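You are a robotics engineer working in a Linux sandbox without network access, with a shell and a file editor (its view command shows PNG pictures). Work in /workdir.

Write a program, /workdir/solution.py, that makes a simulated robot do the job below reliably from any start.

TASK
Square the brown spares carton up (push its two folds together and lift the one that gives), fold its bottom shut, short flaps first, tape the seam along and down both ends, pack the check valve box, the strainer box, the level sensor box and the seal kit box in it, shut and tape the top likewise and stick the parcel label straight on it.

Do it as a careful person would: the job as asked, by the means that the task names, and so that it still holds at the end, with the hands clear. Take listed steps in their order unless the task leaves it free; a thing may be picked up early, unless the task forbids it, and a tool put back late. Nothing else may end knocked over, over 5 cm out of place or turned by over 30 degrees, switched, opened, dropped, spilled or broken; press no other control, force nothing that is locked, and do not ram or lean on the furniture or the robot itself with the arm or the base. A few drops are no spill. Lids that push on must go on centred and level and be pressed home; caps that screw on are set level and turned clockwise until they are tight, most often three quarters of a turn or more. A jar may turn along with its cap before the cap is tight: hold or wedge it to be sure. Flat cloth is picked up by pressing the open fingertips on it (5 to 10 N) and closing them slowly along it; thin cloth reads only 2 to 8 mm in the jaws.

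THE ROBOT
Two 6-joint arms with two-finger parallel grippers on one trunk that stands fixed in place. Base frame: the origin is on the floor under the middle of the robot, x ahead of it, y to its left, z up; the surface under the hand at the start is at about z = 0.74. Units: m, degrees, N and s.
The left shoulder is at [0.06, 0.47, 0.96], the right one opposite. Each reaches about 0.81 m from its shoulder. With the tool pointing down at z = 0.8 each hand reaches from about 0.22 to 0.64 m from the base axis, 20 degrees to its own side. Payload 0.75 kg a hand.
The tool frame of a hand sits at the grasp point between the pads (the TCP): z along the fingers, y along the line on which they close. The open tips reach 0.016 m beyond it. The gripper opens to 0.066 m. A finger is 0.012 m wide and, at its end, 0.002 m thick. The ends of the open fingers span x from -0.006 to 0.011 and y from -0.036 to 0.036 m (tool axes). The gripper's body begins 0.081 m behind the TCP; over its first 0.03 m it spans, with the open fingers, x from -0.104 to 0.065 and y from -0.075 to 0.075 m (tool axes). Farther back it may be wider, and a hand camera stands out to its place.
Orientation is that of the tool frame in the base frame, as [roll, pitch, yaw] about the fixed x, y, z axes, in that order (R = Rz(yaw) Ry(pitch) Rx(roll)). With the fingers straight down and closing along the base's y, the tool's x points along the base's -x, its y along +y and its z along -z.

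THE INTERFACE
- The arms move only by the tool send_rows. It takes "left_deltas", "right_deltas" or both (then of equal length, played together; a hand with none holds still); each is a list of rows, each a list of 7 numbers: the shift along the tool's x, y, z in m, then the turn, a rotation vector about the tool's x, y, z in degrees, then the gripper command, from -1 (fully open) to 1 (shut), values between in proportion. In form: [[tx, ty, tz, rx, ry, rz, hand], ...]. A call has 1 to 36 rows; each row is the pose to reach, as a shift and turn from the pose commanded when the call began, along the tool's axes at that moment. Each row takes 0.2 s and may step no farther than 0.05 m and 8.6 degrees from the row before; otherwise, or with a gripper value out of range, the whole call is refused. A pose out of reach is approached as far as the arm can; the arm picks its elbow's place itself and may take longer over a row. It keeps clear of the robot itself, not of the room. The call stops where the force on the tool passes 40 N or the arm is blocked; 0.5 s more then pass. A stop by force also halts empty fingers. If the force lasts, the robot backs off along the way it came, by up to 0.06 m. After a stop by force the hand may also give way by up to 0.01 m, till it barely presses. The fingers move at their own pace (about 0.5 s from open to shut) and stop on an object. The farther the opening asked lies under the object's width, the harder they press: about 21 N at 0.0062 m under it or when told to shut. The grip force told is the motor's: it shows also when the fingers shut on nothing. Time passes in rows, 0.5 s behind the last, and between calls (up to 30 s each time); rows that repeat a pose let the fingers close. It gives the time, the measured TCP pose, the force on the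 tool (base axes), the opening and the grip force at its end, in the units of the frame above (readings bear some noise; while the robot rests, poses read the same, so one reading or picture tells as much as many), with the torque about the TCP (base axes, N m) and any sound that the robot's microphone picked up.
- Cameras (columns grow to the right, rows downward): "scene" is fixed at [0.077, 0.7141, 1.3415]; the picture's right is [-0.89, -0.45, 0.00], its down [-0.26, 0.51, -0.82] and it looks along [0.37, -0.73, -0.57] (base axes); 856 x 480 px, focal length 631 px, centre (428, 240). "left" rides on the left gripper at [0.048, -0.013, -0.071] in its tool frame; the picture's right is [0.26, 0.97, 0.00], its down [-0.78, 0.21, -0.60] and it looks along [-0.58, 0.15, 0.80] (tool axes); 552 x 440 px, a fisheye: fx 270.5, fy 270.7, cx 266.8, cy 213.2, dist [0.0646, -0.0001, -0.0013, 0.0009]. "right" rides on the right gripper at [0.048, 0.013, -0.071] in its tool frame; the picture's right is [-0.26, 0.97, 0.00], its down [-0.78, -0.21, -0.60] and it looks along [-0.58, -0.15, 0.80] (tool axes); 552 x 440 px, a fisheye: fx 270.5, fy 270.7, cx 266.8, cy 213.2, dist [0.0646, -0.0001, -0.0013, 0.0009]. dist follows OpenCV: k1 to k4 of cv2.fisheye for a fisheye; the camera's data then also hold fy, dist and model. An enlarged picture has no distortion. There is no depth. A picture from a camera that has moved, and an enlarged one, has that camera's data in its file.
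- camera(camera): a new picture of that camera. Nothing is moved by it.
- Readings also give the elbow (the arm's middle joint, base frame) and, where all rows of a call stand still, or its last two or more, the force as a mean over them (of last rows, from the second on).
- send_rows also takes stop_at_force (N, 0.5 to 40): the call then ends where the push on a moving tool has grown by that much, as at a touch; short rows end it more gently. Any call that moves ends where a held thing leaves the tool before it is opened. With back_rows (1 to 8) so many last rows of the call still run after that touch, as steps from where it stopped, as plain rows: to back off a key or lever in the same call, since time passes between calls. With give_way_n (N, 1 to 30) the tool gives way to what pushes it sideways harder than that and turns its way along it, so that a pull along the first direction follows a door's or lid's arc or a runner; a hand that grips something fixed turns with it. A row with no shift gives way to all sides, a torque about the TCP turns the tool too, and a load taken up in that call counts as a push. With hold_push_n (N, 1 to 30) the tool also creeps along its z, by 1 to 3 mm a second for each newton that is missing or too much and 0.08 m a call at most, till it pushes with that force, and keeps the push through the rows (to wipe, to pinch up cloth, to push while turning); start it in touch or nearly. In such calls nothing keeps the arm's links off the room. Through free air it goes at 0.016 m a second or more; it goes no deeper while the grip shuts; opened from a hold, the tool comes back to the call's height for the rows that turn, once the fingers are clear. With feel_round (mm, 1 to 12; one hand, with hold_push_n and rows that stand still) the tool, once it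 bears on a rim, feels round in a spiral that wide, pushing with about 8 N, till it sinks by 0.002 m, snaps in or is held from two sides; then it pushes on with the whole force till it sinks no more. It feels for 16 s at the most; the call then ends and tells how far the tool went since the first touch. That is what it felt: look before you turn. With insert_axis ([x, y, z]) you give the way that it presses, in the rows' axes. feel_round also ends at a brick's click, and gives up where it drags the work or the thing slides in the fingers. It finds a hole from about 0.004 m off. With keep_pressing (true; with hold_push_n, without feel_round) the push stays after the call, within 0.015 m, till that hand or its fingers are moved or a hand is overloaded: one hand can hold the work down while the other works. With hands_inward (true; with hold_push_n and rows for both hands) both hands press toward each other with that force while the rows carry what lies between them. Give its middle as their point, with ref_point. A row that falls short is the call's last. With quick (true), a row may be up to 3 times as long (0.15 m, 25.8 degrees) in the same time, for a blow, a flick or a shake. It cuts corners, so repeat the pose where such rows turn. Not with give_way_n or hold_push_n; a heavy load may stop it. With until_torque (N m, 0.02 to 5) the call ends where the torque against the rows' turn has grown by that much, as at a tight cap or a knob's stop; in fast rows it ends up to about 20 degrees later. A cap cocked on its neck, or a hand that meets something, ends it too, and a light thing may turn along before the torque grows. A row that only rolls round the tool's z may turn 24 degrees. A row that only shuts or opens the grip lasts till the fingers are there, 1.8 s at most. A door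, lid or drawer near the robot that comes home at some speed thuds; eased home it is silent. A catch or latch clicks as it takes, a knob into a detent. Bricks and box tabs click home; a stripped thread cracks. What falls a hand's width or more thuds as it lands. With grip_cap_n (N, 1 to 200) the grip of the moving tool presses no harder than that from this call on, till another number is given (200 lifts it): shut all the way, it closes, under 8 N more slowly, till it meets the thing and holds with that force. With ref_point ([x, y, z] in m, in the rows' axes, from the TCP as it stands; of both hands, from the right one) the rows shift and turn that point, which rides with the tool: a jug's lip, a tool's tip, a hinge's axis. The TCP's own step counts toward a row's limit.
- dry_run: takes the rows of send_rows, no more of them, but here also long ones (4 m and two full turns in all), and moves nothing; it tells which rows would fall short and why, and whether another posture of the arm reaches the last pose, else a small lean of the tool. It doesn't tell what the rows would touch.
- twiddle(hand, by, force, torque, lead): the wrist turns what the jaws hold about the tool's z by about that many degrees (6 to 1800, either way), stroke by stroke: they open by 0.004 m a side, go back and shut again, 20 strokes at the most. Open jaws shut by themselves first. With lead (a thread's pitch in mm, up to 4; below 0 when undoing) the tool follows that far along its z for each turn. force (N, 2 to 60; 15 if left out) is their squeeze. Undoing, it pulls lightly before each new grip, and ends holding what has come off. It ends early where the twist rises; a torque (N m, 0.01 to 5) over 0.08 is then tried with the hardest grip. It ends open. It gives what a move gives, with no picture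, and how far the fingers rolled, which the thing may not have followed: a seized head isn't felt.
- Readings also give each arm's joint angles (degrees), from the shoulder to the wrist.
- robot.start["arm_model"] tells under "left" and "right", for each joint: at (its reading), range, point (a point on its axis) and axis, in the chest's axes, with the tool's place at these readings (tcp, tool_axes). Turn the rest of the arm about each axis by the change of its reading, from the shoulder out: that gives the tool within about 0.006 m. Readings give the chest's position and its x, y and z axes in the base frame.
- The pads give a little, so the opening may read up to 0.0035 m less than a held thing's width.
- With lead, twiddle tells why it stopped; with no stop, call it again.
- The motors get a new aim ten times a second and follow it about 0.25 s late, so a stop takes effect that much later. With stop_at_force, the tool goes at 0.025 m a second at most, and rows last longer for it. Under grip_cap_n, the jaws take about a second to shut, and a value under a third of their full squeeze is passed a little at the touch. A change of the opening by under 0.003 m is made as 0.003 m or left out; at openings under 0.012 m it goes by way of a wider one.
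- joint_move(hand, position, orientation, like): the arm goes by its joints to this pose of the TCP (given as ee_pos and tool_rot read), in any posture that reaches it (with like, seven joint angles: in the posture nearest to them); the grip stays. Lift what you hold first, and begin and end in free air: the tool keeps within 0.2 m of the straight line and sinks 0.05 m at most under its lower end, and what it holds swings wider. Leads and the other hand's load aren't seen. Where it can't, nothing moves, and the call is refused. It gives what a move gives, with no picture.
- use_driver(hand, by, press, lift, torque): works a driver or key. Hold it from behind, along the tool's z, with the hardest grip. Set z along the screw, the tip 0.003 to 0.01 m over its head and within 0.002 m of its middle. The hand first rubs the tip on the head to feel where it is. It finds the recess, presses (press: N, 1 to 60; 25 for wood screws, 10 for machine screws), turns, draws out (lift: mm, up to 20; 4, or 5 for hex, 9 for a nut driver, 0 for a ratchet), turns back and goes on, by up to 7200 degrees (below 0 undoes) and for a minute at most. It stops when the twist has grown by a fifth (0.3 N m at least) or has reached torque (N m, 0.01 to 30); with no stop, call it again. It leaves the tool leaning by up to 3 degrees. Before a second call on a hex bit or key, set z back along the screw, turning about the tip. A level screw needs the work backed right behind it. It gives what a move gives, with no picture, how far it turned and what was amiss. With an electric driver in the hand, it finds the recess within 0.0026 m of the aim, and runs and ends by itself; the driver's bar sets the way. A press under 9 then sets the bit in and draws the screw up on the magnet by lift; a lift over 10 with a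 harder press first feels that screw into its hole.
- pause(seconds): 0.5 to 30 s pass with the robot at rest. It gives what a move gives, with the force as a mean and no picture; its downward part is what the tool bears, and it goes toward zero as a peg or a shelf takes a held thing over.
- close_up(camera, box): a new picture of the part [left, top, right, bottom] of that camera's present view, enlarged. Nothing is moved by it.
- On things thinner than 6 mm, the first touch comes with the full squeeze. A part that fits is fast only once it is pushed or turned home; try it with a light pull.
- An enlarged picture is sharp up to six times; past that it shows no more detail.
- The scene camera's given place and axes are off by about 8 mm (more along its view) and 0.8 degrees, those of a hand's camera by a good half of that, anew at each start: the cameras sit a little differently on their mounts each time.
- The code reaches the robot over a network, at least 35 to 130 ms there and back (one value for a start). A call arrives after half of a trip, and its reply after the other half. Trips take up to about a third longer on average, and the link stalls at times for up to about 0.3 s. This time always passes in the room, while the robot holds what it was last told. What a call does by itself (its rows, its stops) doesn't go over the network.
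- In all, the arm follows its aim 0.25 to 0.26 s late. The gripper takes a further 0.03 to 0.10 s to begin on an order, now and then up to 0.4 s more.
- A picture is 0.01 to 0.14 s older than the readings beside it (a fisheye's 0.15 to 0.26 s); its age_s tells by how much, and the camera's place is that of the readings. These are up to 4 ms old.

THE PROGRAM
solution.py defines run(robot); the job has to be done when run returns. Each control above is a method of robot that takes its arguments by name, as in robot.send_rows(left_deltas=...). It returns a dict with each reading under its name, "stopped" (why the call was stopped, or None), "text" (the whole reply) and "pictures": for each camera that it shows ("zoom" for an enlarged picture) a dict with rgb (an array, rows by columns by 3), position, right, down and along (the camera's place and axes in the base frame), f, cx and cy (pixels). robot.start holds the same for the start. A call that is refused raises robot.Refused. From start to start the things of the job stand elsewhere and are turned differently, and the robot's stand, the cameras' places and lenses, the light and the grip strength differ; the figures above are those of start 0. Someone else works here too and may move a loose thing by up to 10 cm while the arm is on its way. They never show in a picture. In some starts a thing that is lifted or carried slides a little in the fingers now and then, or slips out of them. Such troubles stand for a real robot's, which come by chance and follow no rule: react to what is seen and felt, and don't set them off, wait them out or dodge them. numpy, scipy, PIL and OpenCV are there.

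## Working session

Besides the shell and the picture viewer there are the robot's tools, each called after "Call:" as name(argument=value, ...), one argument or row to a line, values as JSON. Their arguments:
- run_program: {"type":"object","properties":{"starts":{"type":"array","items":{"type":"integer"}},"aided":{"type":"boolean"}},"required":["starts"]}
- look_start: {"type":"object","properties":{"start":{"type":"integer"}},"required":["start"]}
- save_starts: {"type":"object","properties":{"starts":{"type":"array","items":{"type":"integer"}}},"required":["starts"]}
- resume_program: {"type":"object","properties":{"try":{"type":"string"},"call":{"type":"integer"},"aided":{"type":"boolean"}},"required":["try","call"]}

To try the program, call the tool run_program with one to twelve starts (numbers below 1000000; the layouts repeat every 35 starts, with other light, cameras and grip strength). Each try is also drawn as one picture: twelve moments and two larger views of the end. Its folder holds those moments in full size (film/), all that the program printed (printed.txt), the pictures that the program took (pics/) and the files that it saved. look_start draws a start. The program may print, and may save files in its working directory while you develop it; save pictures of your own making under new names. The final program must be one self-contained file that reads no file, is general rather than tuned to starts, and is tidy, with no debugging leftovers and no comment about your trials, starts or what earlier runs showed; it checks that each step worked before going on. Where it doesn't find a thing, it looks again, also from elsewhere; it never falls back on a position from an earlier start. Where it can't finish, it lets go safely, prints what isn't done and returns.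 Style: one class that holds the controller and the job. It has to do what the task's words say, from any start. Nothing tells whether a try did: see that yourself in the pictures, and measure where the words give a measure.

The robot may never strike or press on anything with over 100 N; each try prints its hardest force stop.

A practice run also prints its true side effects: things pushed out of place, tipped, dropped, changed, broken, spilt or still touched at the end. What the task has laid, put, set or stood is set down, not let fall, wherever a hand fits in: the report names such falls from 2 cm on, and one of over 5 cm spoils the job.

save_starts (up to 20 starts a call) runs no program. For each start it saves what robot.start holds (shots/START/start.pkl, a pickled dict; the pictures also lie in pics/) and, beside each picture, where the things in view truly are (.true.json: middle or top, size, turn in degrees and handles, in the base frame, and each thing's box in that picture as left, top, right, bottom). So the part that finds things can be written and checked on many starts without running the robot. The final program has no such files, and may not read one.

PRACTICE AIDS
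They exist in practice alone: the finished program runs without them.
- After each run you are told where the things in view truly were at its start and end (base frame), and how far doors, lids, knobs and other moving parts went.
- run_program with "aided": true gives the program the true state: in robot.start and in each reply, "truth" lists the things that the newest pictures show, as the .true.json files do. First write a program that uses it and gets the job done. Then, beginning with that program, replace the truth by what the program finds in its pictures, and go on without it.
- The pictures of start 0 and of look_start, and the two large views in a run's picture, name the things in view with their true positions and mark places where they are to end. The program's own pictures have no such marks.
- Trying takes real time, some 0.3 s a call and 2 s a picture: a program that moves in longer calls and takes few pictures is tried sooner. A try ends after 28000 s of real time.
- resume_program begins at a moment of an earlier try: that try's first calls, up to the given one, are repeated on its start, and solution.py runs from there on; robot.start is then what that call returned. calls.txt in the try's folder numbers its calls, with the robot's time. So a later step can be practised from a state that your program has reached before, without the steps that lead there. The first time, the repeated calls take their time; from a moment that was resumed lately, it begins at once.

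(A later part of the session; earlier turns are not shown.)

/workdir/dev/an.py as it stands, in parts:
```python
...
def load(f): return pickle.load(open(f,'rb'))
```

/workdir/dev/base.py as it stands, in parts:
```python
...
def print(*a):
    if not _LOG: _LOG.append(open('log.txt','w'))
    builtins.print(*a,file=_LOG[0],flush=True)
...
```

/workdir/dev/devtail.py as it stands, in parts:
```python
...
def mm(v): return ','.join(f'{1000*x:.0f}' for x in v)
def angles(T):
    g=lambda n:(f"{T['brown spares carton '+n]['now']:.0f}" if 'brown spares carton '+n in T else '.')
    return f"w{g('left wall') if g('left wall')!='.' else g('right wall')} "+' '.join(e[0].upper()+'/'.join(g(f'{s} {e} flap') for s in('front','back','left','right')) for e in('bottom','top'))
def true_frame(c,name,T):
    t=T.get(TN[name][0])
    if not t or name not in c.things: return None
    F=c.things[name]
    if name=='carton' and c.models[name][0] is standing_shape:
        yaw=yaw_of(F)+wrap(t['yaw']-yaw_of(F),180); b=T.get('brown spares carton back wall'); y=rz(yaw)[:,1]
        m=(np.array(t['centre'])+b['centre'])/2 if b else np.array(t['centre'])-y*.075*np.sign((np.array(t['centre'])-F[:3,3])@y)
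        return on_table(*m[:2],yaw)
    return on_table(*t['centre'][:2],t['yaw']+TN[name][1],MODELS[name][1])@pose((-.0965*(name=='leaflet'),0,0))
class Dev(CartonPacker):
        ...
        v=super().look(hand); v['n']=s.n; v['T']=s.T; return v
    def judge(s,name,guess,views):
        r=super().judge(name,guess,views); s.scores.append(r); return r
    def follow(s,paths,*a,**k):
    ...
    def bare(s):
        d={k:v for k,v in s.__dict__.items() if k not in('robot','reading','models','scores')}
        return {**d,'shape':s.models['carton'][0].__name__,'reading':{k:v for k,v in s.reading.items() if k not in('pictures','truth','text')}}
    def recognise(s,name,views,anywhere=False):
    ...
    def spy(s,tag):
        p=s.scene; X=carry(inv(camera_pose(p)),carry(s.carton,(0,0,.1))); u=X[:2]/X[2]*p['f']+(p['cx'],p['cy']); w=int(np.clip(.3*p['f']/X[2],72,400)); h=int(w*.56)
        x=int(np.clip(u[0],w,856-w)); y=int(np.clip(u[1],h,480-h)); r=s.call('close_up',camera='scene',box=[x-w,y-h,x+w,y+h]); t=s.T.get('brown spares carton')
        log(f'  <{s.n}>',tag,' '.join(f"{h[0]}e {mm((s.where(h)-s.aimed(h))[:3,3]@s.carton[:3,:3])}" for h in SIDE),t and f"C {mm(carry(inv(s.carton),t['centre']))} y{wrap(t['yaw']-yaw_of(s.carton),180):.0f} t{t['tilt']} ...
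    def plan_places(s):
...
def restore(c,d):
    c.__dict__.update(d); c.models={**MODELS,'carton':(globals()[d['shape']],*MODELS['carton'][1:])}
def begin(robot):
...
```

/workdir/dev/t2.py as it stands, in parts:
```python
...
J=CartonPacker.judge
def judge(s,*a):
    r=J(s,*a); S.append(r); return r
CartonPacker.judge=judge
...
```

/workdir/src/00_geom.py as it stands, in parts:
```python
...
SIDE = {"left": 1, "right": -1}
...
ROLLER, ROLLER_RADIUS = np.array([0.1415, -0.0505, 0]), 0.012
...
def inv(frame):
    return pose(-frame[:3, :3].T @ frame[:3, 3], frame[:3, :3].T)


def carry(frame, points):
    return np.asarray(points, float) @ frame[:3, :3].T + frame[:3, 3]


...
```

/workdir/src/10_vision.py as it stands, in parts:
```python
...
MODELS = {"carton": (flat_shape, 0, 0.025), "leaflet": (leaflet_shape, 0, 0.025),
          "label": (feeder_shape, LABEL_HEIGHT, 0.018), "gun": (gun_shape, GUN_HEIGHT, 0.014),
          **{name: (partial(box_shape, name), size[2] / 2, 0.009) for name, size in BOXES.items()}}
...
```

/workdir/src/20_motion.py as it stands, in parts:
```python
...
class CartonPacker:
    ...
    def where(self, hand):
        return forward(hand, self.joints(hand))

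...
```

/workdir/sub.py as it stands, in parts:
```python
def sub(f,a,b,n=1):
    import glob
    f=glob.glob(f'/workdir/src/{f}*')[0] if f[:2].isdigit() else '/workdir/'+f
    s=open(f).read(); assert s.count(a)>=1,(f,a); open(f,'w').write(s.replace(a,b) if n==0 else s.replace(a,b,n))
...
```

```bash
cd /workdir && cat src/35_find.py src/45_plan.py src/55_boxes.py
```

```text
    def sighting(self, hand, target, distance, axes):
        """The tool pose from which the hand's camera sees a point over the fingertips."""
        return tool_at(target, axes, self.mount[hand][:3, 3] + unit((-0.36, 0, 0.93)) * distance)

    def look_at(self, hand, target, distance, toward=None, tilts=(10, 25, 40)):
        toward = heading(SHOULDER[hand] - target) if toward is None else toward
        views = [(far, tilt, swing) for far in (1, 1.25) for tilt in tilts for swing in (0, -25, 25)]
        ways = [[self.sighting(hand, target, distance * far, leaning(tilt, toward + swing, "under"))]
                for far, tilt, swing in views]
        costs = [far + abs(tilt - tilts[0]) / 60 + abs(swing) / 80 for far, tilt, swing in views]
        self.approach(hand, *ways, gap=JAW, costs=costs, without=())
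        return self.look(hand)

    def overview(self, hands):
        """Pictures of the table from high up."""
        views = []
        for hand in hands:
            for x in (0.3, 0.49):
                self.approach(hand, [pose((x, 0.28 * SIDE[hand] - 0.08, 1.08), leaning(0, 180, "under"))], gap=JAW)
                views.append(self.look(hand))
        return views

    def varied_views(self, hand, target, count=6):
        """Pictures of a point from postures that differ as much as can be."""
        tools = [self.sighting(hand, target, distance, leaning(tilt, toward) @ rz(roll))
                 for tilt, distance in ((10, 0.36), (25, 0.25), (35, 0.45), (45, 0.33), (60, 0.27), (60, 0.45))
                 for toward in range(0, 360, 30) for roll in range(0, 360, 60)]
        options = np.array([q for tool in tools if tool[0, 3] > 0.22 for q, in postures(hand, [tool])
                            if abs(q[3]) < 110 and q[0] > -5 and q[2] < 135 and strain(q[None]) < 0.1
                            and self.room(hand, q).min() > 0.02])
        chosen, weights, views = [self.goal[hand]], vec(1, 2, 2, 0.5, 1, 0.4), []
        for _ in range(count):
            chosen.append(options[cdist(options * weights, chosen * weights).min(1).argmax()])
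        del chosen[0]
        while chosen:
            self.travel(hand, chosen.pop(np.abs(chosen - self.goal[hand]).max(1).argmin()))
            views.append(self.look(hand))
        return views

    # ---- finding things

    @property
    def carton(self):
        return self.things["carton"]

    def note(self, name, frame, form=None):
        """Notes where a thing is, and the room that it takes. A form is a shape followed by its values."""
        self.things[name], self.forms[name] = frame, form or self.forms[name]
        corners = np.vstack([carry(own, CORNERS * half) for own, half, _ in built(self.forms[name])])
        self.blocks[name] = [block(frame @ own, low, high)
                             for own, low, high in BULK.get(name, [(pose(), corners.min(0), corners.max(0))])]

    def expect_carton(self, frame, form, mishaps=()):
        """Notes how the carton should be after a step, and the other forms that it may have taken."""
        self.note("carton", frame, form)
        self.mishaps["carton"] = list(mishaps)

    def judge(self, name, guess, form, views):
        """Fits a thing to the pictures from a guess (x, y, yaw). Gives how well they agree, its frame and its form."""
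        (shape, *values), (_, height, step) = form, MODELS[name]

        def parts(x, y, yaw, rise, *values):
            return placed(on_table(x, y, yaw, height + rise), shape(*values))

        nearest = min(np.linalg.norm(view["pose"][:3, 3] - on_table(*guess, height)[:3, 3]) for view in views)
        reaches = [reach for reach in (24, 12, 6) if reach < 6 or reach * nearest < 400 * step] + [4, 3]
        values, met, _ = fit(parts, (*guess, 0, *values), (step, step, 8, 0.003, *FORM_LEEWAY.get(shape, ())), views, reaches)
        return (met * cover(skin(parts(*values), step / 2), pose(), views)[0],
                on_table(*values[:3], height + values[3]), (shape, *values[4:]))

    def recognise(self, name, views, anywhere=False):
        """Searches pictures for a thing, near its last place or anywhere. Notes it and tells if it was found."""
        (_, height, step), last = MODELS[name], self.things.get(name)
        area, yaws = grid((0.2, -0.85), (0.9, 0.65), step), np.arange(0, 360, 15.0)
        if last is not None and not anywhere:
            area = area[np.linalg.norm(area[:, :2] - last[:2, 3], axis=1) < 0.13]
        if name in ("carton", "leaflet"):
            yaws = np.arange(-45, 46, 7.5) + (90 * (name == "carton") if last is None else yaw_of(last))
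        others, level = self.obstacles((name, *BOXES, "gun", "table", "unknown")), area + UP * (TABLE + 0.005)
        area = area[(distances([self.tabletop], level)[0] < 0) & (distances(others, level).min(0) > 0.008)]
        best = (0, None, None)
        for searching in (True,) if last is None else (False, True):
            for form in [self.forms[name], *self.mishaps[name]]:
                if best[0] < 0.55:
                    guesses = search(built(form), height, views, area, yaws, step) if searching else [place_of(last)]
                    best = max([best, *(self.judge(name, guess, form, views) for guess in guesses)], key=lambda one: one[0])
        found = best[0] > (0.33 if name == "carton" else 0.2)
        if found:
            self.note(name, *best[1:])
        return found

    def inspect(self, name, *hands):
        """Finds a thing from places that show it well."""
        for distance in (1, 1.4):
            if name not in self.things:
                break
            corners = np.vstack([carry(inv(frame), CORNERS * half) for frame, half in self.blocks[name]])
            radius = np.linalg.norm(corners - corners.mean(0), axis=1).max()
            views = [self.look_at(hand, corners.mean(0), distance * (0.17 + radius)) for hand in hands]
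            if self.recognise(name, views):
                return views
        views = self.overview(hands)
        if not self.recognise(name, views, anywhere=True):
            raise Trouble(f"the {name} is nowhere to be seen")
        return views

    def close_in(self, name, hands, approach):
        """Approaches a thing and looks at it again, till it is found where it was expected."""
        for _ in range(4):
            expected, result = self.things[name], approach()
            seen = self.recognise(name, [self.look(hand) for hand in hands])
            if not seen:
                self.inspect(name, *hands)
            if apart(expected, self.things[name]) < 0.025:
                return result if seen else approach()
        raise Trouble(f"the {name} does not stay in its place")

    def outline_table(self, views):
        cells = grid((0.1, -1), (1.1, 0.8), 0.008) + UP * TABLE
        green = np.array([likeness(tints_at(view, project(view, cells[None]))[0], 0) for view in views])
        cells = cells[np.nansum(green, 0) > 0.5 * np.isfinite(green).sum(0) + 0.3]
        middle, size, yaw = cv2.minAreaRect(np.float32(cells[:, :2]))
        self.tabletop = block(on_table(*middle, yaw), (*-vec(*size) / 2, -1), (*vec(*size) / 2, 1))

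    def survey(self):
        """Calibrates both arms on the flat carton, and finds the table's outline and all that lies on it."""
        self.blocks["unknown"] = [block(pose(), (0, -1, 0), (1, 1, TABLE + 0.08)), block(pose(), (0.62, -1, 0), (1, 1, 1.05))]
        for _ in range(3):
            views = self.overview(SIDE)
            self.calibrate(views)
            self.outline_table(views)
            if not self.recognise("carton", views, anywhere=True):
                continue
            for hand in SIDE:
                self.park(OTHER[hand])
                views += self.varied_views(hand, carry(self.carton, (-0.075, 0, 0)))
            self.note("carton", self.calibrate(views, place_of(self.carton)))
            if self.judge("carton", place_of(self.carton), (flat_shape,), views)[0] > 0.65:
                break
        else:
            raise Trouble("the flat carton is not seen well enough to calibrate the arms")
        self.park("right")
        self.outline_table(views)
        for name in list(MODELS)[1:]:
            if not (self.recognise(name, views[:4], True) or self.recognise(name, views, True)):
                self.inspect(name, *SIDE)
        del self.blocks["unknown"]
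    # ---- where to work

    def clearance(self, frame, points, names):
        return distances([one for name in names for one in self.blocks[name]], carry(frame, points)).min()

    def inside(self, points):
        """How far points are from the table's edges."""
        return -distances([self.tabletop], points).max()

    def plan_places(self):
        """Chooses where the carton is squared, where it is folded and packed, and where it is taped."""
        fixed, start = ("label", "leaflet", "gun"), self.carton
        edge = 0.4 - self.inside(vec(0.4, -0.2, TABLE)[None])
        sheet, upright = outline(-0.26, 0.11, 0.125, 0.01), outline(-0.115, 0.115, 0.09)
        squaring = np.vstack([
            sweep("left", [chisel("left", x, z) for x, z in ((0.11, 0), (0.135, 0), (0.16, 0.1), (0.27, 0.15))]),
            sweep("right", [chisel("right", x, 0) for x in (-0.25, -0.285)]),
            *(sweep(hand, [pose((0, 0.032, 0.1)) @ spindle(hand, out, 90) for out in (END, 0.15)]) for hand in SIDE),
            *(outline(0, 0.11 + 1.1 * z, 0.125, z) for z in (0.03, 0.055, 0.08))])
        turning = np.vstack([sweep(hand, [pose((0, y, z)) @ spindle(hand, out, roll, roll) for out in (END, 0.15)
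                                          for y, z, roll in ((-0.025, 0.163, 90), (0, 0.062, 180))]) for hand in SIDE])
        at_first = min(0.012, self.clearance(start, sheet, fixed))

        def lack(have, need, scale=0.01):
            return (max(0, need - have) / scale) ** 2

        def from_left(frame, point=(0, 0, 0)):
            return np.linalg.norm(carry(frame, point)[:2] - SHOULDER["left"][:2])

        def flat_cost(frame):
            cost = lack(self.clearance(frame, sheet, fixed), 0.02) + lack(self.clearance(frame, squaring, fixed), 0.02)
            cost += lack(0.61, from_left(frame, (0.11, 0, 0)))
            cost += lack(carry(frame, [(0.11, 0.048, 0), (-0.26, 0.048, 0)])[:, 0].min(), edge + 0.03)
            cost += lack(self.clearance(blend(start, frame, 0.5), sheet, fixed), at_first, 0.005)
            return cost + (np.linalg.norm(frame[:2, 3] - (0.38, -0.1)) / 0.1) ** 2 + ((yaw_of(frame) - 92) / 15) ** 2

        def bench_cost(frame):
            cost = lack(self.clearance(frame, upright, fixed), 0.02) + lack(self.clearance(frame, turning, fixed), 0.02)
            cost += lack(0.605, from_left(frame)) + lack(frame[0, 3], edge + 0.07)
            cost += lack(0.565, stretch("right", frame @ flap_grip("right", SHUT["top"], -42, 0.08, 70)))
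            return cost + (np.linalg.norm(frame[:2, 3] - (0.37, -0.06)) / 0.1) ** 2 + ((yaw_of(frame) - 100) / 10) ** 2

        places = [on_table(x, y, yaw) for x in np.arange(0.3, 0.47, 0.015) for y in np.arange(-0.2, 0.04, 0.015)
                  for yaw in (78, 86, 93, 100, 107)]
        self.flat_place, self.bench = min(places, key=flat_cost), min(places, key=bench_cost)
        if flat_cost(start) < flat_cost(self.flat_place) + 0.5:
            self.flat_place = start
        out = np.clip(edge + 0.11, 0.385, 0.41)
        self.tape_places = {"bottom": on_table(out, -0.187, 125), "top": on_table(out, -0.22, 130)}

    def work_area(self):
        """What has to be free of boxes for the carton and the hands."""
        areas = [(blend(self.carton, self.flat_place, share), (-0.26, -0.13), (0.13, 0.13)) for share in (0.3, 0.6)]
        areas += [(self.flat_place, (-0.26, -0.13), (0.18, 0.13)), (self.flat_place, (0, -0.05), (0.27, 0.05)),
                  (self.bench, (-0.13, -0.125), (0.15, 0.125)), (self.bench, (0, -0.05), (0.24, 0.05)),
                  (self.tape_places["bottom"], (-0.15, -0.11), (0.15, 0.1))]
        return [block(frame, (*low, 0), (*high, 0.1)) for frame, low, high in areas]

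    def free_spot(self, name):
        """A place for a box that is off the work area, clear of other things and easy to reach."""
        size = BOXES[name]
        others = self.obstacles((name, "table", "stand"))
        area, ring = self.work_area(), outline(-size[0] / 2, size[0] / 2, size[1] / 2, 0)
        fingers = outline(-0.02, 0.02, size[1] / 2 + 0.02, 0)

        def cost(frame):
            points = carry(frame, ring)
            margins = (distances(area, points).min() - 0.01, distances(others, points).min() - 0.03,
                       distances(others, carry(frame, fingers)).min() - 0.025,
                       self.inside(points) - 0.03)
            away = np.linalg.norm(frame[:2, 3] - SHOULDER["left"][:2])
            return (np.minimum(margins, 0) ** 2).sum() / 0.01 ** 2 + ((away - 0.46) / 0.1) ** 2

        spots = [on_table(x, y, heading(SHOULDER["left"][:2] - (x, y)) + 25, size[2] / 2)
                 for x in np.arange(0.26, 0.63, 0.02) for y in np.arange(0.06, 0.6, 0.02)]
        return min(spots, key=cost)


    # ---- boxes

    def choose_grip(self, name, tilts, along=0.0, leans=(0,)):
        """The easiest grip across a box's width, as (cost, tool pose in the box's frame); the first tilt is best."""
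        size = BOXES[name]
        choices = [(roll, tilt, lean) for roll in ROLLS for tilt in tilts for lean in leans]
        grips = [roll @ pose((along, 0, size[2] / 2 - 0.005), rx(lean) @ leaning(tilt, 0, "under"))
                 for roll, tilt, lean in choices]
        ways = [descent(self.things[name] @ grip) for grip in grips]
        costs = [abs(tilt - tilts[0]) / 15 + abs(lean) / 6 for _, tilt, lean in choices]
        cost, which, _ = self.easiest("left", ways, costs, (name,), size[1] + 0.02)
        return cost, None if which is None else grips[which]

    def take_box(self, name, choose):
        """Picks a box up with the grip that choose() gives, and gives that grip."""
        size = BOXES[name]

        def approach():
            held = choose()[1]
            if held is None:
                raise Trouble(f"the {name} box is out of reach")
            self.approach("left", descent(self.things[name] @ held), gap=size[1] + 0.02, without=(name,))
            return held

        held = self.close_in(name, ["left"], approach)
        grip = self.things[name] @ held
        self.glide(left=[shifted(grip, UP * rise) for rise in (0.06, 0.04)])
        self.settle("left")
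        self.glide(left=grip, step=0.008)
        self.settle("left")
        self.jaws(left=0)
        if abs(self.opening("left") - size[1] + 0.002) > 0.005:
            raise Trouble(f"the fingers missed the {name} box")
        del self.blocks[name]
        corners = [(x, y, -size[2] / 2) for x in (-size[0] / 2, size[0] / 2) for y in (-size[1] / 2, size[1] / 2)]
        self.cargo["left"] = carry(inv(held), corners)
        self.back_off("left", UP * 0.06)
        return held

    def drag_box(self, name):
        """Drags a box that is out of reach toward the left arm, under a fingertip."""
        size, others = BOXES[name], self.obstacles((name, "table"))
        toward = heading(SHOULDER["left"] - self.things[name][:3, 3])
        ring = carry(self.things[name], outline(-size[0] / 2, size[0] / 2, size[1] / 2, 0))

        def cost(swing):
            way = [ring + rz(toward + swing)[:, 0] * far for far in (0.02, 0.045, 0.07)]
            return max(0, 0.012 - distances(others, np.vstack(way)).min()) / 0.005 - cos(swing)

        pull = rz(toward + min(range(-70, 71, 10), key=cost))[:, 0]

        def finger(hand, rise, far=0.0, tilt=55, swing=0):
            box = self.things[name]
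            spot = carry(box, (0.012 * np.sign(box[:3, 0] @ pull), 0, size[2] / 2))
            return tool_at(spot + UP * rise + pull * far, leaning(tilt, toward + swing), (0, 0, TIP))

        styles = [{"tilt": tilt, "swing": swing} for swing in (0, -25, 25) for tilt in (45, 58, 33)]
        finger = self.line_up(name, finger, [(0.07, 0.03), (0,), (0, 0.07)], {"left": 0}, styles)
        self.glide(left=finger("left", 0.015))
        self.settle("left")
        self.glide(left=finger("left", 0), step=0.003, pushes={"left": -UP * 4})
        self.glide(left=finger("left", 0, 0.07), step=0.005)
        self.back_off("left", UP * 0.06)
        self.note(name, shifted(self.things[name], pull * 0.07))

    def move_box(self, name):
        """Puts a box on a free spot, turned so that it is easy to pack from there."""
        choose = partial(self.choose_grip, name, (15, 0, 28, 40, 50), leans=(0, 12, -12))
        for _ in range(3):
            if choose()[0] > 9:
                self.drag_box(name)
                self.inspect(name, "left")
        spot, held = self.free_spot(name), self.take_box(name, choose)
        spots = [spot @ pose(matrix=rz(angle)) @ roll for angle in (0, 15, -15) for roll in ROLLS]
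        spot = spots[self.approach("left", *[[shifted(spot @ held, UP * 0.07), spot @ held] for spot in spots], without=())]
        self.glide(left=shifted(spot @ held, UP * 0.025))
        self.settle("left")
        self.glide(left=shifted(spot @ held, UP * 0.001), step=0.005)
        self.jaws(left=BOXES[name][1] + 0.018)
        self.cargo["left"] = np.zeros((0, 3))
        self.back_off("left", UP * 0.07)
        self.note(name, spot)

    def in_the_way(self, name):
        size = BOXES[name]
        return distances(self.work_area(), carry(self.things[name], outline(-size[0] / 2, size[0] / 2, size[1] / 2, 0))).min() < 0

    def clear_boxes(self):
        """Moves the boxes that lie where the carton is worked on, or that could not be packed from where they lie."""
        for name in sorted(BOXES, key=lambda name: np.linalg.norm(self.things[name][:3, 3] - SHOULDER["left"])):
            if self.in_the_way(name) or self.packing_grip(name)[0] > 4:
                self.move_box(name)

    @staticmethod
    def packing_style(name):
        """The hand's tilt and its place along the box, so that it fits between the short flaps."""
        return (31, 0.012) if SLOTS[name][0] < 0 else (15, -0.014)

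    def packing_grip(self, name):
        tilt, along = self.packing_style(name)
        return self.choose_grip(name, (tilt, tilt - 9, tilt + 9), along)

    def pack(self, name):
        size, (x, y) = BOXES[name], SLOTS[name]
        if self.packing_grip(name)[0] > 6:
            self.move_box(name)
        self.take_box(name, partial(self.packing_grip, name))
        tilt, along = self.packing_style(name)
        grip = pose((along, 0, size[2] / 2 - 0.005), leaning(tilt, 0, "under"))

        def slot(rise, share=1.0):
            high = max(0, rise - 0.11) / 0.08
            axes = ry(16 * high) @ rx(11 * np.sign(y) * (1 - high))
            return self.carton @ pose((x, y * share, 0.016 + size[2] / 2 + rise), axes) @ grip

        self.approach("left", [slot(0.19), slot(0.11), slot(0)])
        self.glide(left=slot(0.11))
        self.settle("left")
        self.glide(left=slot(0.04), step=0.01)
        self.settle("left")
        self.glide(left=slot(0), step=0.005)
        self.jaws(left=size[1] + 0.007)
        self.cargo["left"] = np.zeros((0, 3))
        self.glide(left=[slot(0.04, 0.85), slot(0.11, 0.7), slot(0.19, 0.6)], step=0.012)
        del self.things[name]
```

```bash
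cd /workdir && cat src/60_tape.py src/65_label.py; cat mk mockall pm dev/z1.py dev/z3.py dev/mock.py dev/an.py sub.py
```

```text
    # ---- taping

    def over_gun(self, frame, rises, **options):
        """Brings the right hand over the handle of a gun that lies at frame. Gives its pose there for any rise."""

        def grip(pitch, swing, rise):
            high = max(0, rise - 0.06)
            axes = rz(swing * (1 + high / 0.06)) @ aim(vec(cos(pitch), 0, -sin(pitch)), vec(1, 0, 0))
            return frame() @ pose((high / 3 - 0.045, -0.017, rise - 0.004), axes)

        styles = [(pitch, swing) for pitch in (48, 56, 64) for swing in (0, 6, -6, 12, -12)]
        ways = [[grip(*style, rise) for rise in rises] for style in styles]
        costs = [pitch / 8 + abs(swing) / 6 for pitch, swing in styles]
        return partial(grip, *styles[self.approach("right", *ways, costs=costs, without=("gun",), **options)])

    def take_gun(self):
        grip = self.close_in("gun", ["right"], lambda: self.over_gun(lambda: self.things["gun"], (0.14, 0.06, 0), gap=0.05))
        self.gun_home = self.things["gun"] if self.gun_home is None else self.gun_home
        self.glide(right=grip(0.06))
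        self.settle("right")
        self.glide(right=grip(0), step=0.01)
        self.settle("right")
        self.jaws(right=0)
        if not 0.012 < self.opening("right") < 0.024:
            raise Trouble("the fingers missed the tape gun's handle")
        del self.blocks["gun"]
        self.hold_gun(pose((-0.047, -0.012, -0.008), aim(vec(cos(36), 0, -sin(36)), vec(1, 0, 0))))
        self.glide(right=[grip(0.06), grip(0.14)], step=0.015, rest=2)

    def hold_gun(self, held):
        """Notes how the gun sits in the right hand: held is the tool's pose in the gun's frame."""
        self.held = held
        self.load["right"] = (GUN_MASS, carry(inv(held), (0.02, 0, 0)))
        self.tip["right"] = carry(inv(held), ROLLER)
        self.cargo["right"] = carry(inv(held), GUN_OUTLINE)

    def check_held_gun(self):
        """Sees how the gun sits in the fingers."""
        view, tool = self.look("right"), self.where("right")

        def held(*change):
            return self.held @ nudge(change)

        change, met, _ = fit(lambda *change: placed(tool @ inv(held(*change)), gun_shape()), np.zeros(6),
                             (6, 1, 6, 2, 8, 3), [view], (30, 20, 10, 5, 3))
        if met < 0.25:
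            raise Trouble("the tape gun does not sit right in the hand")
        self.hold_gun(held(*change))

    def put_gun(self, spot):
        grip = self.over_gun(lambda: spot, (0.14, 0.06, 0))
        self.glide(right=grip(0.06))
        self.settle("right")
        self.glide(right=grip(0), step=0.005)
        self.load["right"], self.tip["right"], self.cargo["right"] = None, np.zeros(3), np.zeros((0, 3))
        self.jaws(right=0.05)
        self.glide(right=[grip(0.06), grip(0.14)], step=0.012)
        self.note("gun", spot)

    def gun_rest(self):
        """A place for the gun, near its own, that leaves room for the hand that turns the carton over."""
        hand = carry(self.carton, sweep("right", [pose((0, 0, 0.117)) @ spindle("right", out, 180) for out in (END, 0.16)]))
        hand = hand[hand[:, 2] < TABLE + 0.085, :2]

        def cost(far):
            points = carry(shifted(self.gun_home, (0, -far, 0)), GUN_OUTLINE)
            return far + 10 * max(0, 0.07 - cdist(points[:, :2], hand).min()) + 20 * max(0, 0.02 - self.inside(points))

        return shifted(self.gun_home, (0, -min(np.arange(0, 0.25, 0.02), key=cost), 0))

    def tape_seam(self, side):
        """Rolls one strip up the right end, along the seam and down the left end, and cuts it."""
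        carton, shut, r = self.carton, SHUT[side], ROLLER_RADIUS
        along = carton[:3, 0]

        def roller(x, z, lean):
            """The gun is slanted where the reach ends, and leans less where the hand would meet the robot's plate."""
            slant = 0
            for _ in range(40):
                axes = rz(slant) @ aim(vec(0, 1, 0), vec(-sin(lean), 0, -cos(lean)))
                tool = carton @ tool_at((x, 0, shut + z), axes, ROLLER) @ self.held
                q = inverse("right", tool, None, -360)
                if abs(slant) < 12 and (stretch("right", tool) > 0.58 or q[1] > 66):
                    slant += np.sign(lean)
                elif lean > 68 and q is not None and carry(
                        self.command_for("right", q, 0), hand_points())[:, 2].min() < PLATE:
                    lean -= 1
                else:
                    break
            return tool

        def corner(z):
            return carton @ tool_at((0.06, -0.06, shut + z), leaning(52, -38, "under"), (0.006, 0, TIP))

        def roll(stations, push, step=0.005):
            self.glide(right=[roller(*station) for station in stations], step=step, twist=3, pushes={"right": push})

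        def bite(end, z, lean, push):
            """Presses the roller on an end wall till the tape is heard to run. Gives the roller's place."""
            for inward in (0.004, 0.008, 0.012, 0.017):
                roll([(end * (wall - inward), z, lean)], push, step=0.002)
                if "rip" in self.heard:
                    break
            return end * (wall - inward)

        wall, depth, first, last = END + r, 0.036, -55, 82
        course = [(-wall - 0.04, 0.06, -30), (-wall - 0.025, -depth, first), (-wall, 0.03, -30), (0, r, 0),
                  (wall, r, 40), (wall, 0, last), (wall, -depth, last), (wall, -depth, 35)]
        self.approach("right", [roller(*station) for station in course])
        self.settle("right")
        self.check_held_gun()
        self.glide(right=roller(*course[1]), step=0.012)
        self.settle("right")
        roll([(-wall - 0.004, -depth, first)], along * 0, step=0.004)
        self.heard = []
        x = bite(-1, -depth, first, along * 3 + UP)
        roll([(x, -0.02, -58), (x, 0.003, first)], along * 3 + UP * 2, step=0.004)
        roll([(-wall, 0.02, -45), (-END - 0.005, 0.026, -25)], along * 2)
        roll([(-END + 0.012, r + 0.003, -12)], -UP * 6 + along * 2)
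        roll([(-0.015, r, -8)], -UP * 6 + along * 2, step=0.006)
        self.back_off("left", UP * 0.02)
        self.glide(left=[corner(0.025), corner(0.005)], gaps={"left": 0})
        self.glide(left=corner(0), step=0.002, pushes={"left": -UP * 12})
        roll([(0.05, r, 10), (END - 0.01, r, 32), (END + 0.006, r, 38)], -UP * 6 + along * 2, step=0.006)
        roll([(wall + 0.008, 0.004, 60), (wall + 0.012, -0.018, last)], -UP)
        self.heard = []
        roll([(wall, -0.022, last)], -along * 4 - UP, step=0.002)
        x = bite(1, -0.028, last, -along * 4 - UP)
        roll([(x - 0.003, z, last) for z in (-0.038, -0.048)], -along * 4 - UP, step=0.003)
        roll([(wall, -0.042, 50), (wall, -0.04, 30)], -along * 4)
        roll([(wall + 0.04, -0.04, 25)], along * 0, step=0.008)
        roll([(wall + 0.04, 0.04, 15), (0.05, 0.09, 0), (-0.08, 0.1, -10)], along * 0, step=0.02)
        self.back_off("left", UP * 0.05)

    # ---- the label

    def stick_label(self):
        """Peels the label off by its free end, lays it on the carton along the seam and rubs it down."""
        half, top = LABEL[1] / 2, SHUT["top"]

        def pinch(hand, frame=None, back=0.0, rise=0.0, swing=0):
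            frame = self.things["label"] if frame is None else frame
            return frame @ tool_at((half - 0.017 + back, 0, rise), leaning(70, swing), (0, 0, TIP))

        spot = self.carton @ pose((0.004, -0.024, top))
        way = [(None, 0.06, 0.05), (None, 0.035), (), (None, 0.02, 0.09)]
        styles = [{"swing": swing} for swing in (0, -20, -40)]
        pinch = self.line_up("label", pinch, way, {"left": 0.022}, styles)
        self.glide(left=pinch("left", *way[1]), step=0.012)
        self.settle("left")
        self.glide(left=pinch("left"), step=0.005)
        self.settle("left")
        self.jaws(left=0)
        self.glide(left=[pinch("left", None, 0, 0.02), pinch("left", *way[3])], step=0.005)
        self.cargo["left"] = np.array([(x, y, 0.11) for x in (-0.038, 0.038) for y in (-0.04, 0.04)])
        self.approach("left", [pinch("left", spot, 0, 0.1), pinch("left", spot)])
        self.glide(left=pinch("left", spot, 0, 0.06), step=0.01)
        self.settle("left")
        self.glide(left=pinch("left", spot, 0, 0.025), step=0.005)
        self.glide(left=pinch("left", spot, 0, 0.007), step=0.004)
        self.settle("left")
        self.cargo["left"] = np.zeros((0, 3))

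        def fingers(x, y, z):
            return spot @ tool_at((x, y, z), leaning(8, 90, "under"), (0.002, 0, TIP))

        def dab(x, y, force):
            self.glide(right=fingers(x, y, 0.012), pushes={"right": np.zeros(3)})
            self.glide(right=fingers(x, y, 0), step=0.004, pushes={"right": -UP * force})

        self.approach("right", [fingers(-0.008, 0, 0.08), fingers(-0.008, 0, 0)], gap=0.03)
        self.glide(right=fingers(-0.008, 0, 0.03))
        self.settle("right")
        dab(-0.008, 0, 12)
        self.jaws(left=0.008)
        self.glide(left=[pinch("left", spot, 0.03, 0.006), pinch("left", spot, 0.06, 0.01)], step=0.004)
        self.glide(left=pinch("left", spot, 0.1, 0.08))
        for x, y in ((0.031, 0), (0.031, 0.023), (-0.031, 0.023), (-0.031, -0.023), (0.031, -0.023)):
            self.back_off("right", UP * 0.015)
            dab(x, y, 7)
        self.back_off("right", UP * 0.06)
#!/usr/bin/env python3
# ./mk dev/exp.py [run state]  -> dev solution.py ;  ./mk final -> clean solution.py
import sys,glob,pickle,base64,zlib,os
os.chdir('/workdir')
src=''.join(open(f).read() for f in sorted(glob.glob('src/*.py')) if sys.argv[1]=='final' or '99_' not in f)
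if sys.argv[1]!='final':
    st=''
    if len(sys.argv)>2:
        raw=open(f'runs/{sys.argv[2]}/state_{sys.argv[3]}.pkl','rb').read(); st=base64.b64encode(zlib.compress(raw)).decode(); print('resume call',pickle.loads(raw)['n'])
    src+=open('dev/devtail.py').read()+open('dev/consts.py').read()+open('dev/truthful.py').read()+f'STATE={st!r}\nFROM={(sys.argv[3] if st else None)!r}\n'+open(sys.argv[1]).read()
compile(src,'solution.py','exec'); open('solution.py','w').write(src)
#!/bin/bash
# ./mockall "0 2 4" "8 11"
cd /workdir; export OMP_NUM_THREADS=1
timeout 550 python3 dev/mock.py $1 > tmp/o1.txt & M=1 timeout 550 python3 dev/mock.py $2 > tmp/o2.txt; wait
cat tmp/o1.txt tmp/o2.txt | cut -c1-220; cat tmp/mock/log.txt tmp/mock1/log.txt | tr '\n' ' ' | sed 's/START/\n/g; s/  */ /g' | cut -c1-500
#!/usr/bin/env python3
# pm RUN cols scale n...  montage of the program's pictures by call number -> tmp/m.png
import sys,glob,os,cv2,numpy as np
def files(run):
    C=[int(l.split()[0]) for l in open(f'/workdir/runs/{run}/calls.txt') if l.split()[-1] in('camera','close_up') and l.split()[0].isdigit()]
    P=sorted((f for f in glob.glob(f'/workdir/runs/{run}/pics/*.png') if not os.path.basename(f).startswith('000')),key=lambda f:int(os.path.basename(f).split('_')[0]))
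    return dict(zip(C[-len(P):],P))
if __name__=='__main__':
    run,cols,scale=sys.argv[1],int(sys.argv[2]),float(sys.argv[3]); F=files(run); ims=[]
    for a in sys.argv[4:]:
        if '_' in a: F=files(a); continue
        im=cv2.imread(F[int(a)]); w=int(640*scale); h=int(w*.62); k=min(w/im.shape[1],h/im.shape[0]) if im.shape[1]>700 else w/im.shape[1]
        im=cv2.resize(im,None,fx=k,fy=k,interpolation=cv2.INTER_AREA); im=np.uint8(255*(im/255)**.75); cv2.putText(im,a,(3,16),0,.55,(0,255,255),2); ims.append(im)
    H=max(i.shape[0] for i in ims); W=max(i.shape[1] for i in ims); ims=[cv2.copyMakeBorder(i,0,H-i.shape[0],0,W-i.shape[1],0) for i in ims]; ims+=[ims[0]*0]*(-len(ims)%cols)
    cv2.imwrite('/workdir/tmp/m.png',np.vstack([np.hstack(ims[i:i+cols]) for i in range(0,len(ims),cols)]))
def run(robot): drive(robot)
SPY.append(lambda tag: tag[:4] in('slid','squa','turn','spla','fold','tape','stic','pack','drag'))
def run(robot): drive(robot)
# offline kinematic stand-in: python3 dev/mock.py START...   (runs solution.py in tmp/mock)
import sys,os,pickle,glob,json,runpy,signal,numpy as np,traceback
os.environ['MOCKRUN']='1'
from scipy.spatial.transform import Rotation
os.chdir('/workdir'); S=runpy.run_path('solution.py'); g=S['run'].__globals__; forward,inverse,pose,turn,inv=[g[k] for k in 'forward inverse pose turn inv'.split()]
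class Refused(Exception): pass
class Mock:
    Refused=Refused
    def __init__(s,k):
        st=pickle.load(open(f'/workdir/shots/{k}/start.pkl','rb')); s.pics={c:st[c] for c in('scene','left','right')} if 'scene' in st else st['pictures']
        tr={}
        for f in glob.glob(f'/workdir/shots/{k}/**/*.true.json',recursive=True):
            d=json.load(open(f)); d=d if isinstance(d,list) else d['things']
            for t in d: tr[t['name']]=t
        tr.setdefault('blue tape gun',dict(name='blue tape gun',centre={22:[.611,-.48,.769],14:[.493,-.593,.769]}.get(k,[.52,-.5,.769]),yaw={22:28}.get(k,12),tilt=0))
        G=json.load(open('/workdir/tmp/guns.json')) if os.path.exists('/workdir/tmp/guns.json') else {}
        for n,t in G.get(str(k),{}).items():
            if n=='edge': s.edge=t
            else: tr[n]=t
        tr.setdefault('carton leaflet',dict(name='carton leaflet',centre=[.8,-.18,.87],yaw=-90)); s.edge=getattr(s,'edge',.22)
        s.truth=list(tr.values()); s.r={k:v for k,v in st.items() if k not in s.pics}; s.t=0; s.rows=0
        s.q={h:np.delete(np.array(st[h+'_joint angles'],float),2) for h in('left','right')}; s.cmd={h:forward(h,s.q[h]) for h in s.q}; s.o={h:.066 for h in s.q}
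        if g.get('STATE'):
            import zlib,base64; d=pickle.loads(zlib.decompress(base64.b64decode(g['STATE']))); s.cmd=dict(d['command']); s.truth=d.get('truth') or s.truth
            s.q={h:np.delete(np.array(d['reading'][h+'_joint angles'],float),2) for h in s.q}
        s.start=s.rep(pictures=s.pics,truth=s.truth)
    def rep(s,**kw):
        r=dict(s.r); r.update(stopped=None,time_s=s.t,text='')
        for h,q in s.q.items():
            T=forward(h,q); r[h+'_ee_pos']=T[:3,3].tolist(); r[h+'_tool_rot']=Rotation.from_matrix(T[:3,:3]).as_euler('xyz',degrees=True).tolist(); r[h+'_joint angles']=np.insert(q,2,0).tolist(); r[h+'_opening']=s.o[h]
        r.update(kw); return r
    def send_rows(s,left_deltas=None,right_deltas=None,**kw):
        for h,rows in(('left',left_deltas),('right',right_deltas)):
            if not rows: continue
            assert 1<=len(rows)<=36; base=prev=s.cmd[h]
            for r in rows:
                T=base@pose(r[:3],turn(r[3:6])); d=inv(prev)@T
                if np.linalg.norm(d[:3,3])>.05 or np.linalg.norm(g['turn_of'](d))>8.6: raise Refused(f'row too long {h}')
                q=inverse(h,T,s.q[h],0)
                if q is None: print('  mock: unreachable',h,T[:3,3].round(3))
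                else: s.q[h]=q
                prev=T; s.o[h]=(1-r[6])*.033
                if r[6]>.99: s.o[h]=max(s.o[h],s.want(h))
            s.cmd[h]=prev; n=len(rows)
        s.t+=.2*n+.6; return s.rep(heard='rip') if sys._getframe(6).f_code.co_name=='bite' else s.rep()
    def want(s,h):
        f=sys._getframe(1)
        while f:
            if f.f_code.co_name=='take_box': return g['BOXES'][f.f_locals['name']][1]-.002
            if f.f_code.co_name=='take_gun': return .017
            f=f.f_back
        return 0
    def joint_move(s,hand,position,orientation,like=None):
        T=pose(position,Rotation.from_euler('xyz',orientation,degrees=True).as_matrix()); s.q[hand]=inverse(hand,T,np.delete(np.array(like),2),0); s.cmd[hand]=T; s.t+=1; return s.rep()
    def camera(s,camera): return s.rep(pictures={camera:s.pics[camera]},truth=s.truth)
    def close_up(s,camera,box): return s.rep(pictures={'zoom':s.pics[camera]},truth=s.truth)
    def pause(s,seconds): s.t+=seconds; return s.rep()
D='tmp/mock'+os.environ.get('M',''); os.makedirs(D,exist_ok=True); os.chdir(D)
for k in map(int,sys.argv[1:]):
    m=Mock(k); g['log']('START',k)
    try: S['run'](m); print(k,'ok t=%.0f'%m.t,flush=True)
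    except Exception: print(k,'FAILED',repr(sys.exc_info()[1]),[f'{f.name}{f.lineno}' for f in traceback.extract_tb(sys.exc_info()[2])][3:],flush=True)
import sys,os,glob
sys.path.insert(0,'/workdir'); os.chdir('/workdir')
exec(''.join(open(f).read() for f in sorted(glob.glob('src/*.py')) if '99_' not in f)+open('dev/devtail.py').read()+open('dev/consts.py').read())
from tools_montage import montage
cv2.imwrite('tmp/m.png',np.zeros((8,8,3),np.uint8))
def load(f): return pickle.load(open(f,'rb'))
def sub(f,a,b,n=1):
    import glob
    f=glob.glob(f'/workdir/src/{f}*')[0] if f[:2].isdigit() else '/workdir/'+f
    s=open(f).read(); assert s.count(a)>=1,(f,a); open(f,'w').write(s.replace(a,b) if n==0 else s.replace(a,b,n))
def cut(f,a,b,new):
    """replace from the start of a up to (not including) b"""
    import glob
    f=glob.glob(f'/workdir/src/{f}*')[0] if f[:2].isdigit() else '/workdir/'+f
    s=open(f).read(); i=s.index(a); j=s.index(b,i+1) if b else len(s); open(f,'w').write(s[:i]+new+s[j:])
```

```bash
cd /workdir && cat > tmp/e4.py <<'EOF'
from sub import *
D='dev/devtail.py'
sub(D,"c.models[name][0] is standing_shape","c.forms[name][0] is standing_shape")
sub(D,"""    def judge(s,name,guess,views):
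        r=super().judge(name,guess,views); s.scores.append(r); return r""","""    def judge(s,*a):
        r=super().judge(*a); s.scores.append(r); return r""")
sub(D,"""        d={k:v for k,v in s.__dict__.items() if k not in('robot','reading','models','scores')}
        return {**d,'shape':s.models['carton'][0].__name__,""","""        d={k:v for k,v in s.__dict__.items() if k not in('robot','reading','scores')}
        d['forms']=(s.forms['carton'][0].__name__,*s.forms['carton'][1:]); d['mishaps']=[(f[0].__name__,*f[1:]) for f in s.mishaps['carton']]
        return {**d,""")
sub(D,"""if name=='carton' and s.forms[name]: o+=f" form {np.round(s.forms[name][-4:]).astype(int).tolist()} {angles(T)}\"""","""if name=='carton' and s.forms[name][1:]: o+=f" form {np.round(s.forms[name][1:][-4:]).astype(int).tolist()} {angles(T)}\"""")
sub(D,"""    c.__dict__.update(d); c.models={**MODELS,'carton':(globals()[d['shape']],*MODELS['carton'][1:])}""",
"""    c.__dict__.update(d); f=lambda x:(globals()[x[0]],*x[1:])
    if 'shape' in d: d={**d,'forms':(d['shape'],*d['forms']['carton']),'mishaps':[]}; c.holding={h:None for h in SIDE}; c.tries=0
    c.forms={**{n:m[:1] for n,m in MODELS.items()},'carton':f(d['forms'])}; c.mishaps={**{n:[] for n in MODELS},'carton':[f(x) for x in d['mishaps']]}""")
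sub(D,"""t{t['tilt']}",angles(s.T))""","""t{t['tilt']}",angles(s.T),s.roller())
    def roller(s):
        t=s.T.get('blue tape gun')
        if not t or not s.load['right'] or 'handles' not in t: return ''
        G=s.where('right')@inv(s.held); a=carry(G,(-.0935,-.017,0))-G[:3,3]; b=np.array(t['handles'][0])-t['centre']
        R=Rotation.align_vectors([b],[a])[0].as_matrix()@G[:3,:3]; P=np.array(t['centre'])+R@ROLLER; F=true_frame(s,'carton',s.T) if 'brown spares carton' in s.T else s.carton
        return f"ROLL true {mm(carry(inv(F),P))} thought {mm(carry(inv(s.carton)@G,ROLLER))}\"""")
EOF
PYTHONPATH=. python3 tmp/e4.py && grep -n "" runs/054_start4/log.txt | sed -n '/longsb/,/== tapeb/p;/== longst/,/== tapet/p' | cut -c1-200; python3 - <<'EOF'
import pickle
d=pickle.load(open('/workdir/runs/054_start4/state_longsb.pkl','rb'))
print(d.keys()); print(d['forms'], d['shape'])
EOF
```

```text
63:== longsb call 190 t 376 wall 351
64: [192] carto ins 70 mv -3,4,-2 err -2,5,1,0 form [2, 90, 90, 90] w87 B90/90/90/90 T3/1/0/.
65: [194] gun clo 52/52/33/48 mv 1,1,0 err -6,-2,-0,0
66: [205] held -45,-12,-8 [-2.7 -1.3  1.6] roller mv 3,-10,-3 err c -7,-7,2 h -10,-4,3
67:  <207> tape_sea41 le 2,-4,-2 re -2,0,1 C 5,72,123 y-0 t90 w87 B90/90/90/90 T3/./0/.
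68:  <209> tape_sea43 le 2,-4,-2 re -2,-0,-2 C 5,72,123 y-0 t90 w87 B90/90/90/90 T3/./0/.
69: ~ 210 tape_sea45 1rip
70:  <211> tape_sea45 le 2,-4,-1 re -5,0,1 C 5,72,123 y-0 t90 w87 B90/90/90/90 T3/./0/.
71: ~ 212 tape_sea46 2rip
72:  <213> tape_sea46 le 2,-3,-1 re 1,-2,1 C 5,72,123 y-0 t90 w87 B90/90/90/90 T3/./0/.
73:  <215> tape_sea47 le 2,-4,-1 re 4,-2,-1 C 5,72,123 y-0 t90 w87 B90/90/90/90 T3/./0/.
74:  <217> tape_sea48 le 2,-4,-1 re 3,-0,-6 C 5,72,123 y-0 t90 w87 B90/90/90/90 T3/./0/.
75: ~ 218 tape_sea49 1snap 1rip
76:  <219> tape_sea49 le 2,-4,-1 re 3,1,-4 C 5,72,123 y-0 t90 w87 B90/90/90/90 T3/./0/.
77:  <221> tape_sea50 le 1,-3,-7 re 4,1,-4 C 7,73,123 y-0 t90 w87 B90/90/90/90 T2/./0/.
78:  <223> tape_sea51 le 1,-1,-3 re 4,1,-4 C 7,73,123 y-0 t90 w87 B90/90/90/90 T./2/0/.
79:  <225> tape_sea52 le -0,-0,-3 re 4,1,-4 C 7,73,123 y-0 t90 w87 B90/90/90/90 T./2/0/.
80: ~ 226 tape_sea53 4rip
81: ~ 227 tape_sea53 1rip
82:  <228> tape_sea53 le -0,-1,-2 re 5,3,-9 C 7,72,123 y-0 t90 w87 B90/90/90/90 T./2/0/.
83:  <231> tape_sea54 le -0,-1,-2 re -1,-1,-1 C 8,72,123 y-0 t90 w87 B90/90/90/90 T./2/0/.
84: ~ 232 tape_sea56 1rip
85:  <233> tape_sea56 le -0,-1,-2 re -2,-2,-1 C 7,72,123 y-0 t90 w87 B90/90/90/90 T./2/0/.
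86:  <235> tape_sea57 le -0,-1,-2 re -1,-2,1 C 3,72,123 y-0 t90 w87 B90/90/90/90 T./2/0/.
87: ~ 236 tape_sea58 1rip
88:  <237> tape_sea58 le -0,-1,-2 re -3,-3,1 C -0,72,123 y1 t90 w88 B90/90/90/90 T./2/0/.
89:  <240> tape_sea59 le -0,-3,-2 re -10,-4,-2 C -5,71,123 y2 t90 w88 B90/90/90/90 T./1/0/.
90:  <242> tape_sea60 le -0,-3,-2 re -2,0,-2 C -5,71,123 y2 t90 w88 B90/90/90/90 T./1/0/.
91: ~ 243 tape_sea61 1snap
92:  <244> tape_sea61 le -0,-3,-2 re -2,0,-1 C -5,71,123 y2 t90 w88 B90/90/90/90 T./1/0/.
93:  <246> tape_sea62 le 1,-4,-7 re -2,-0,-1 C -5,71,123 y2 t90 w88 B90/90/90/90 T./1/0/.
94:== tapeb call 251 t 499 wall 491
156:== longst call 435 t 868 wall 830
157: [437] carto ins 83 mv -2,3,-5 form [-2, 90, 89, 90] w89 B90/90/90/90 T90/90/90/90
158: [439] gun clo 54/54/51/51 mv 1,-1,-0 err -6,-2,-0,0
159: [452] held -45,-13,-5 [-2.8 -7.6  1.6] roller mv 16,-11,-15 err c -7,-6,1 h -11,-4,2
160:  <454> tape_sea41 le 2,-3,-2 re -0,2,7 C 2,-84,46 y1 t90 w89 B90/90/90/. T90/90/90/.
161:  <458> tape_sea43 le 2,-3,-2 re -1,-1,-2 C 2,-84,46 y1 t90 w89 B90/90/90/. T90/90/90/.
162: ~ 459 tape_sea45 1rip
163:  <460> tape_sea45 le 2,-3,-2 re -4,-0,4 C 2,-84,46 y1 t90 w89 B90/90/90/. T90/90/90/.
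164: ~ 461 tape_sea46 2rip
165:  <462> tape_sea46 le 2,-3,-2 re 7,-4,0 C 2,-84,46 y1 t90 w89 B90/90/90/. T90/90/90/.
166:  <464> tape_sea47 le 2,-3,-2 re 6,-3,-2 C 2,-84,46 y1 t90 w89 B90/90/90/. T90/90/90/.
167:  <466> tape_sea48 le 2,-3,-2 re 7,0,-10 C 2,-84,46 y1 t90 w89 B90/90/90/. T90/90/90/.
168: ~ 467 tape_sea49 1snap
169:  <468> tape_sea49 le 2,-3,-2 re 5,2,-7 C 2,-84,46 y1 t90 w89 B90/90/90/. T90/90/90/.
170:  <470> tape_sea50 le 1,-4,-8 re 5,3,-8 C 3,-85,46 y1 t90 w89 B90/90/90/. T90/90/90/.
171: ~ 471 tape_sea51 1rip
172:  <472> tape_sea51 le 1,1,-1 re 5,3,-8 C 3,-85,46 y1 t90 w89 B90/./90/. T90/90/90/90
173:  <474> tape_sea52 le 2,1,-6 re 5,3,-8 C 3,-85,46 y1 t90 w89 B90/90/90/. T90/90/90/90
174: ~ 475 tape_sea53 4rip
175: ~ 476 tape_sea53 1rip
176:  <477> tape_sea53 le 2,1,-5 re 4,6,-12 C 3,-85,46 y1 t90 w89 B90/90/90/. T90/90/90/90
177:  <480> tape_sea54 le 2,-1,-5 re -3,1,4 C 3,-85,46 y1 t90 w89 B90/90/90/. T90/90/90/90
178:  <482> tape_sea56 le 2,-1,-6 re -5,-1,4 C 3,-85,46 y1 t90 w89 B90/90/90/. T90/90/90/90
179: ~ 483 tape_sea57 1rip
180:  <484> tape_sea57 le 2,-1,-6 re -2,-0,6 C 3,-85,46 y1 t90 w89 B90/90/90/. T90/90/90/90
181: ~ 485 tape_sea58 2rip 1snap
182:  <486> tape_sea58 le 2,-1,-6 re -1,0,6 C 3,-85,46 y1 t90 w89 B90/90/90/. T90/90/90/90
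183: ~ 487 tape_sea59 1rip 1snap
184:  <488> tape_sea59 le 2,-1,-6 re -9,-1,-5 C 3,-85,46 y1 t90 w89 B90/90/90/. T90/90/90/90
185:  <490> tape_sea60 le 2,-1,-6 re -5,4,-4 C 3,-85,46 y1 t90 w89 B90/90/90/. T90/90/90/90
186:  <492> tape_sea61 le 2,-1,-6 re -0,1,-7 C 3,-85,46 y1 t90 w89 B90/90/90/. T90/90/90/90
187:  <494> tape_sea62 le -0,-2,-3 re -0,1,-6 C 3,-85,46 y1 t90 w89 B90/./90/. T90/90/90/90
188:== tapet call 502 t 995 wall 991
dict_keys(['heard', 'errors', 'mount', 'table_tint', 'load', 'cargo', 'gap', 'push', 'tip', 'command', 'goal', 'drag', 'trim', 'adrift', 'blocks', 'gun_home', 'things', 'forms', 'scene', 'n', 'T', 'tabletop', 'flat_place', 'bench', 'tape_places', 'shape', 'reading'])
{'carton': (0.174, 0, 90, 90, 90), 'leaflet': (), 'label': (), 'gun': (), 'check valve': (), 'strainer': (), 'level sensor': (), 'seal kit': ()} standing_shape
```

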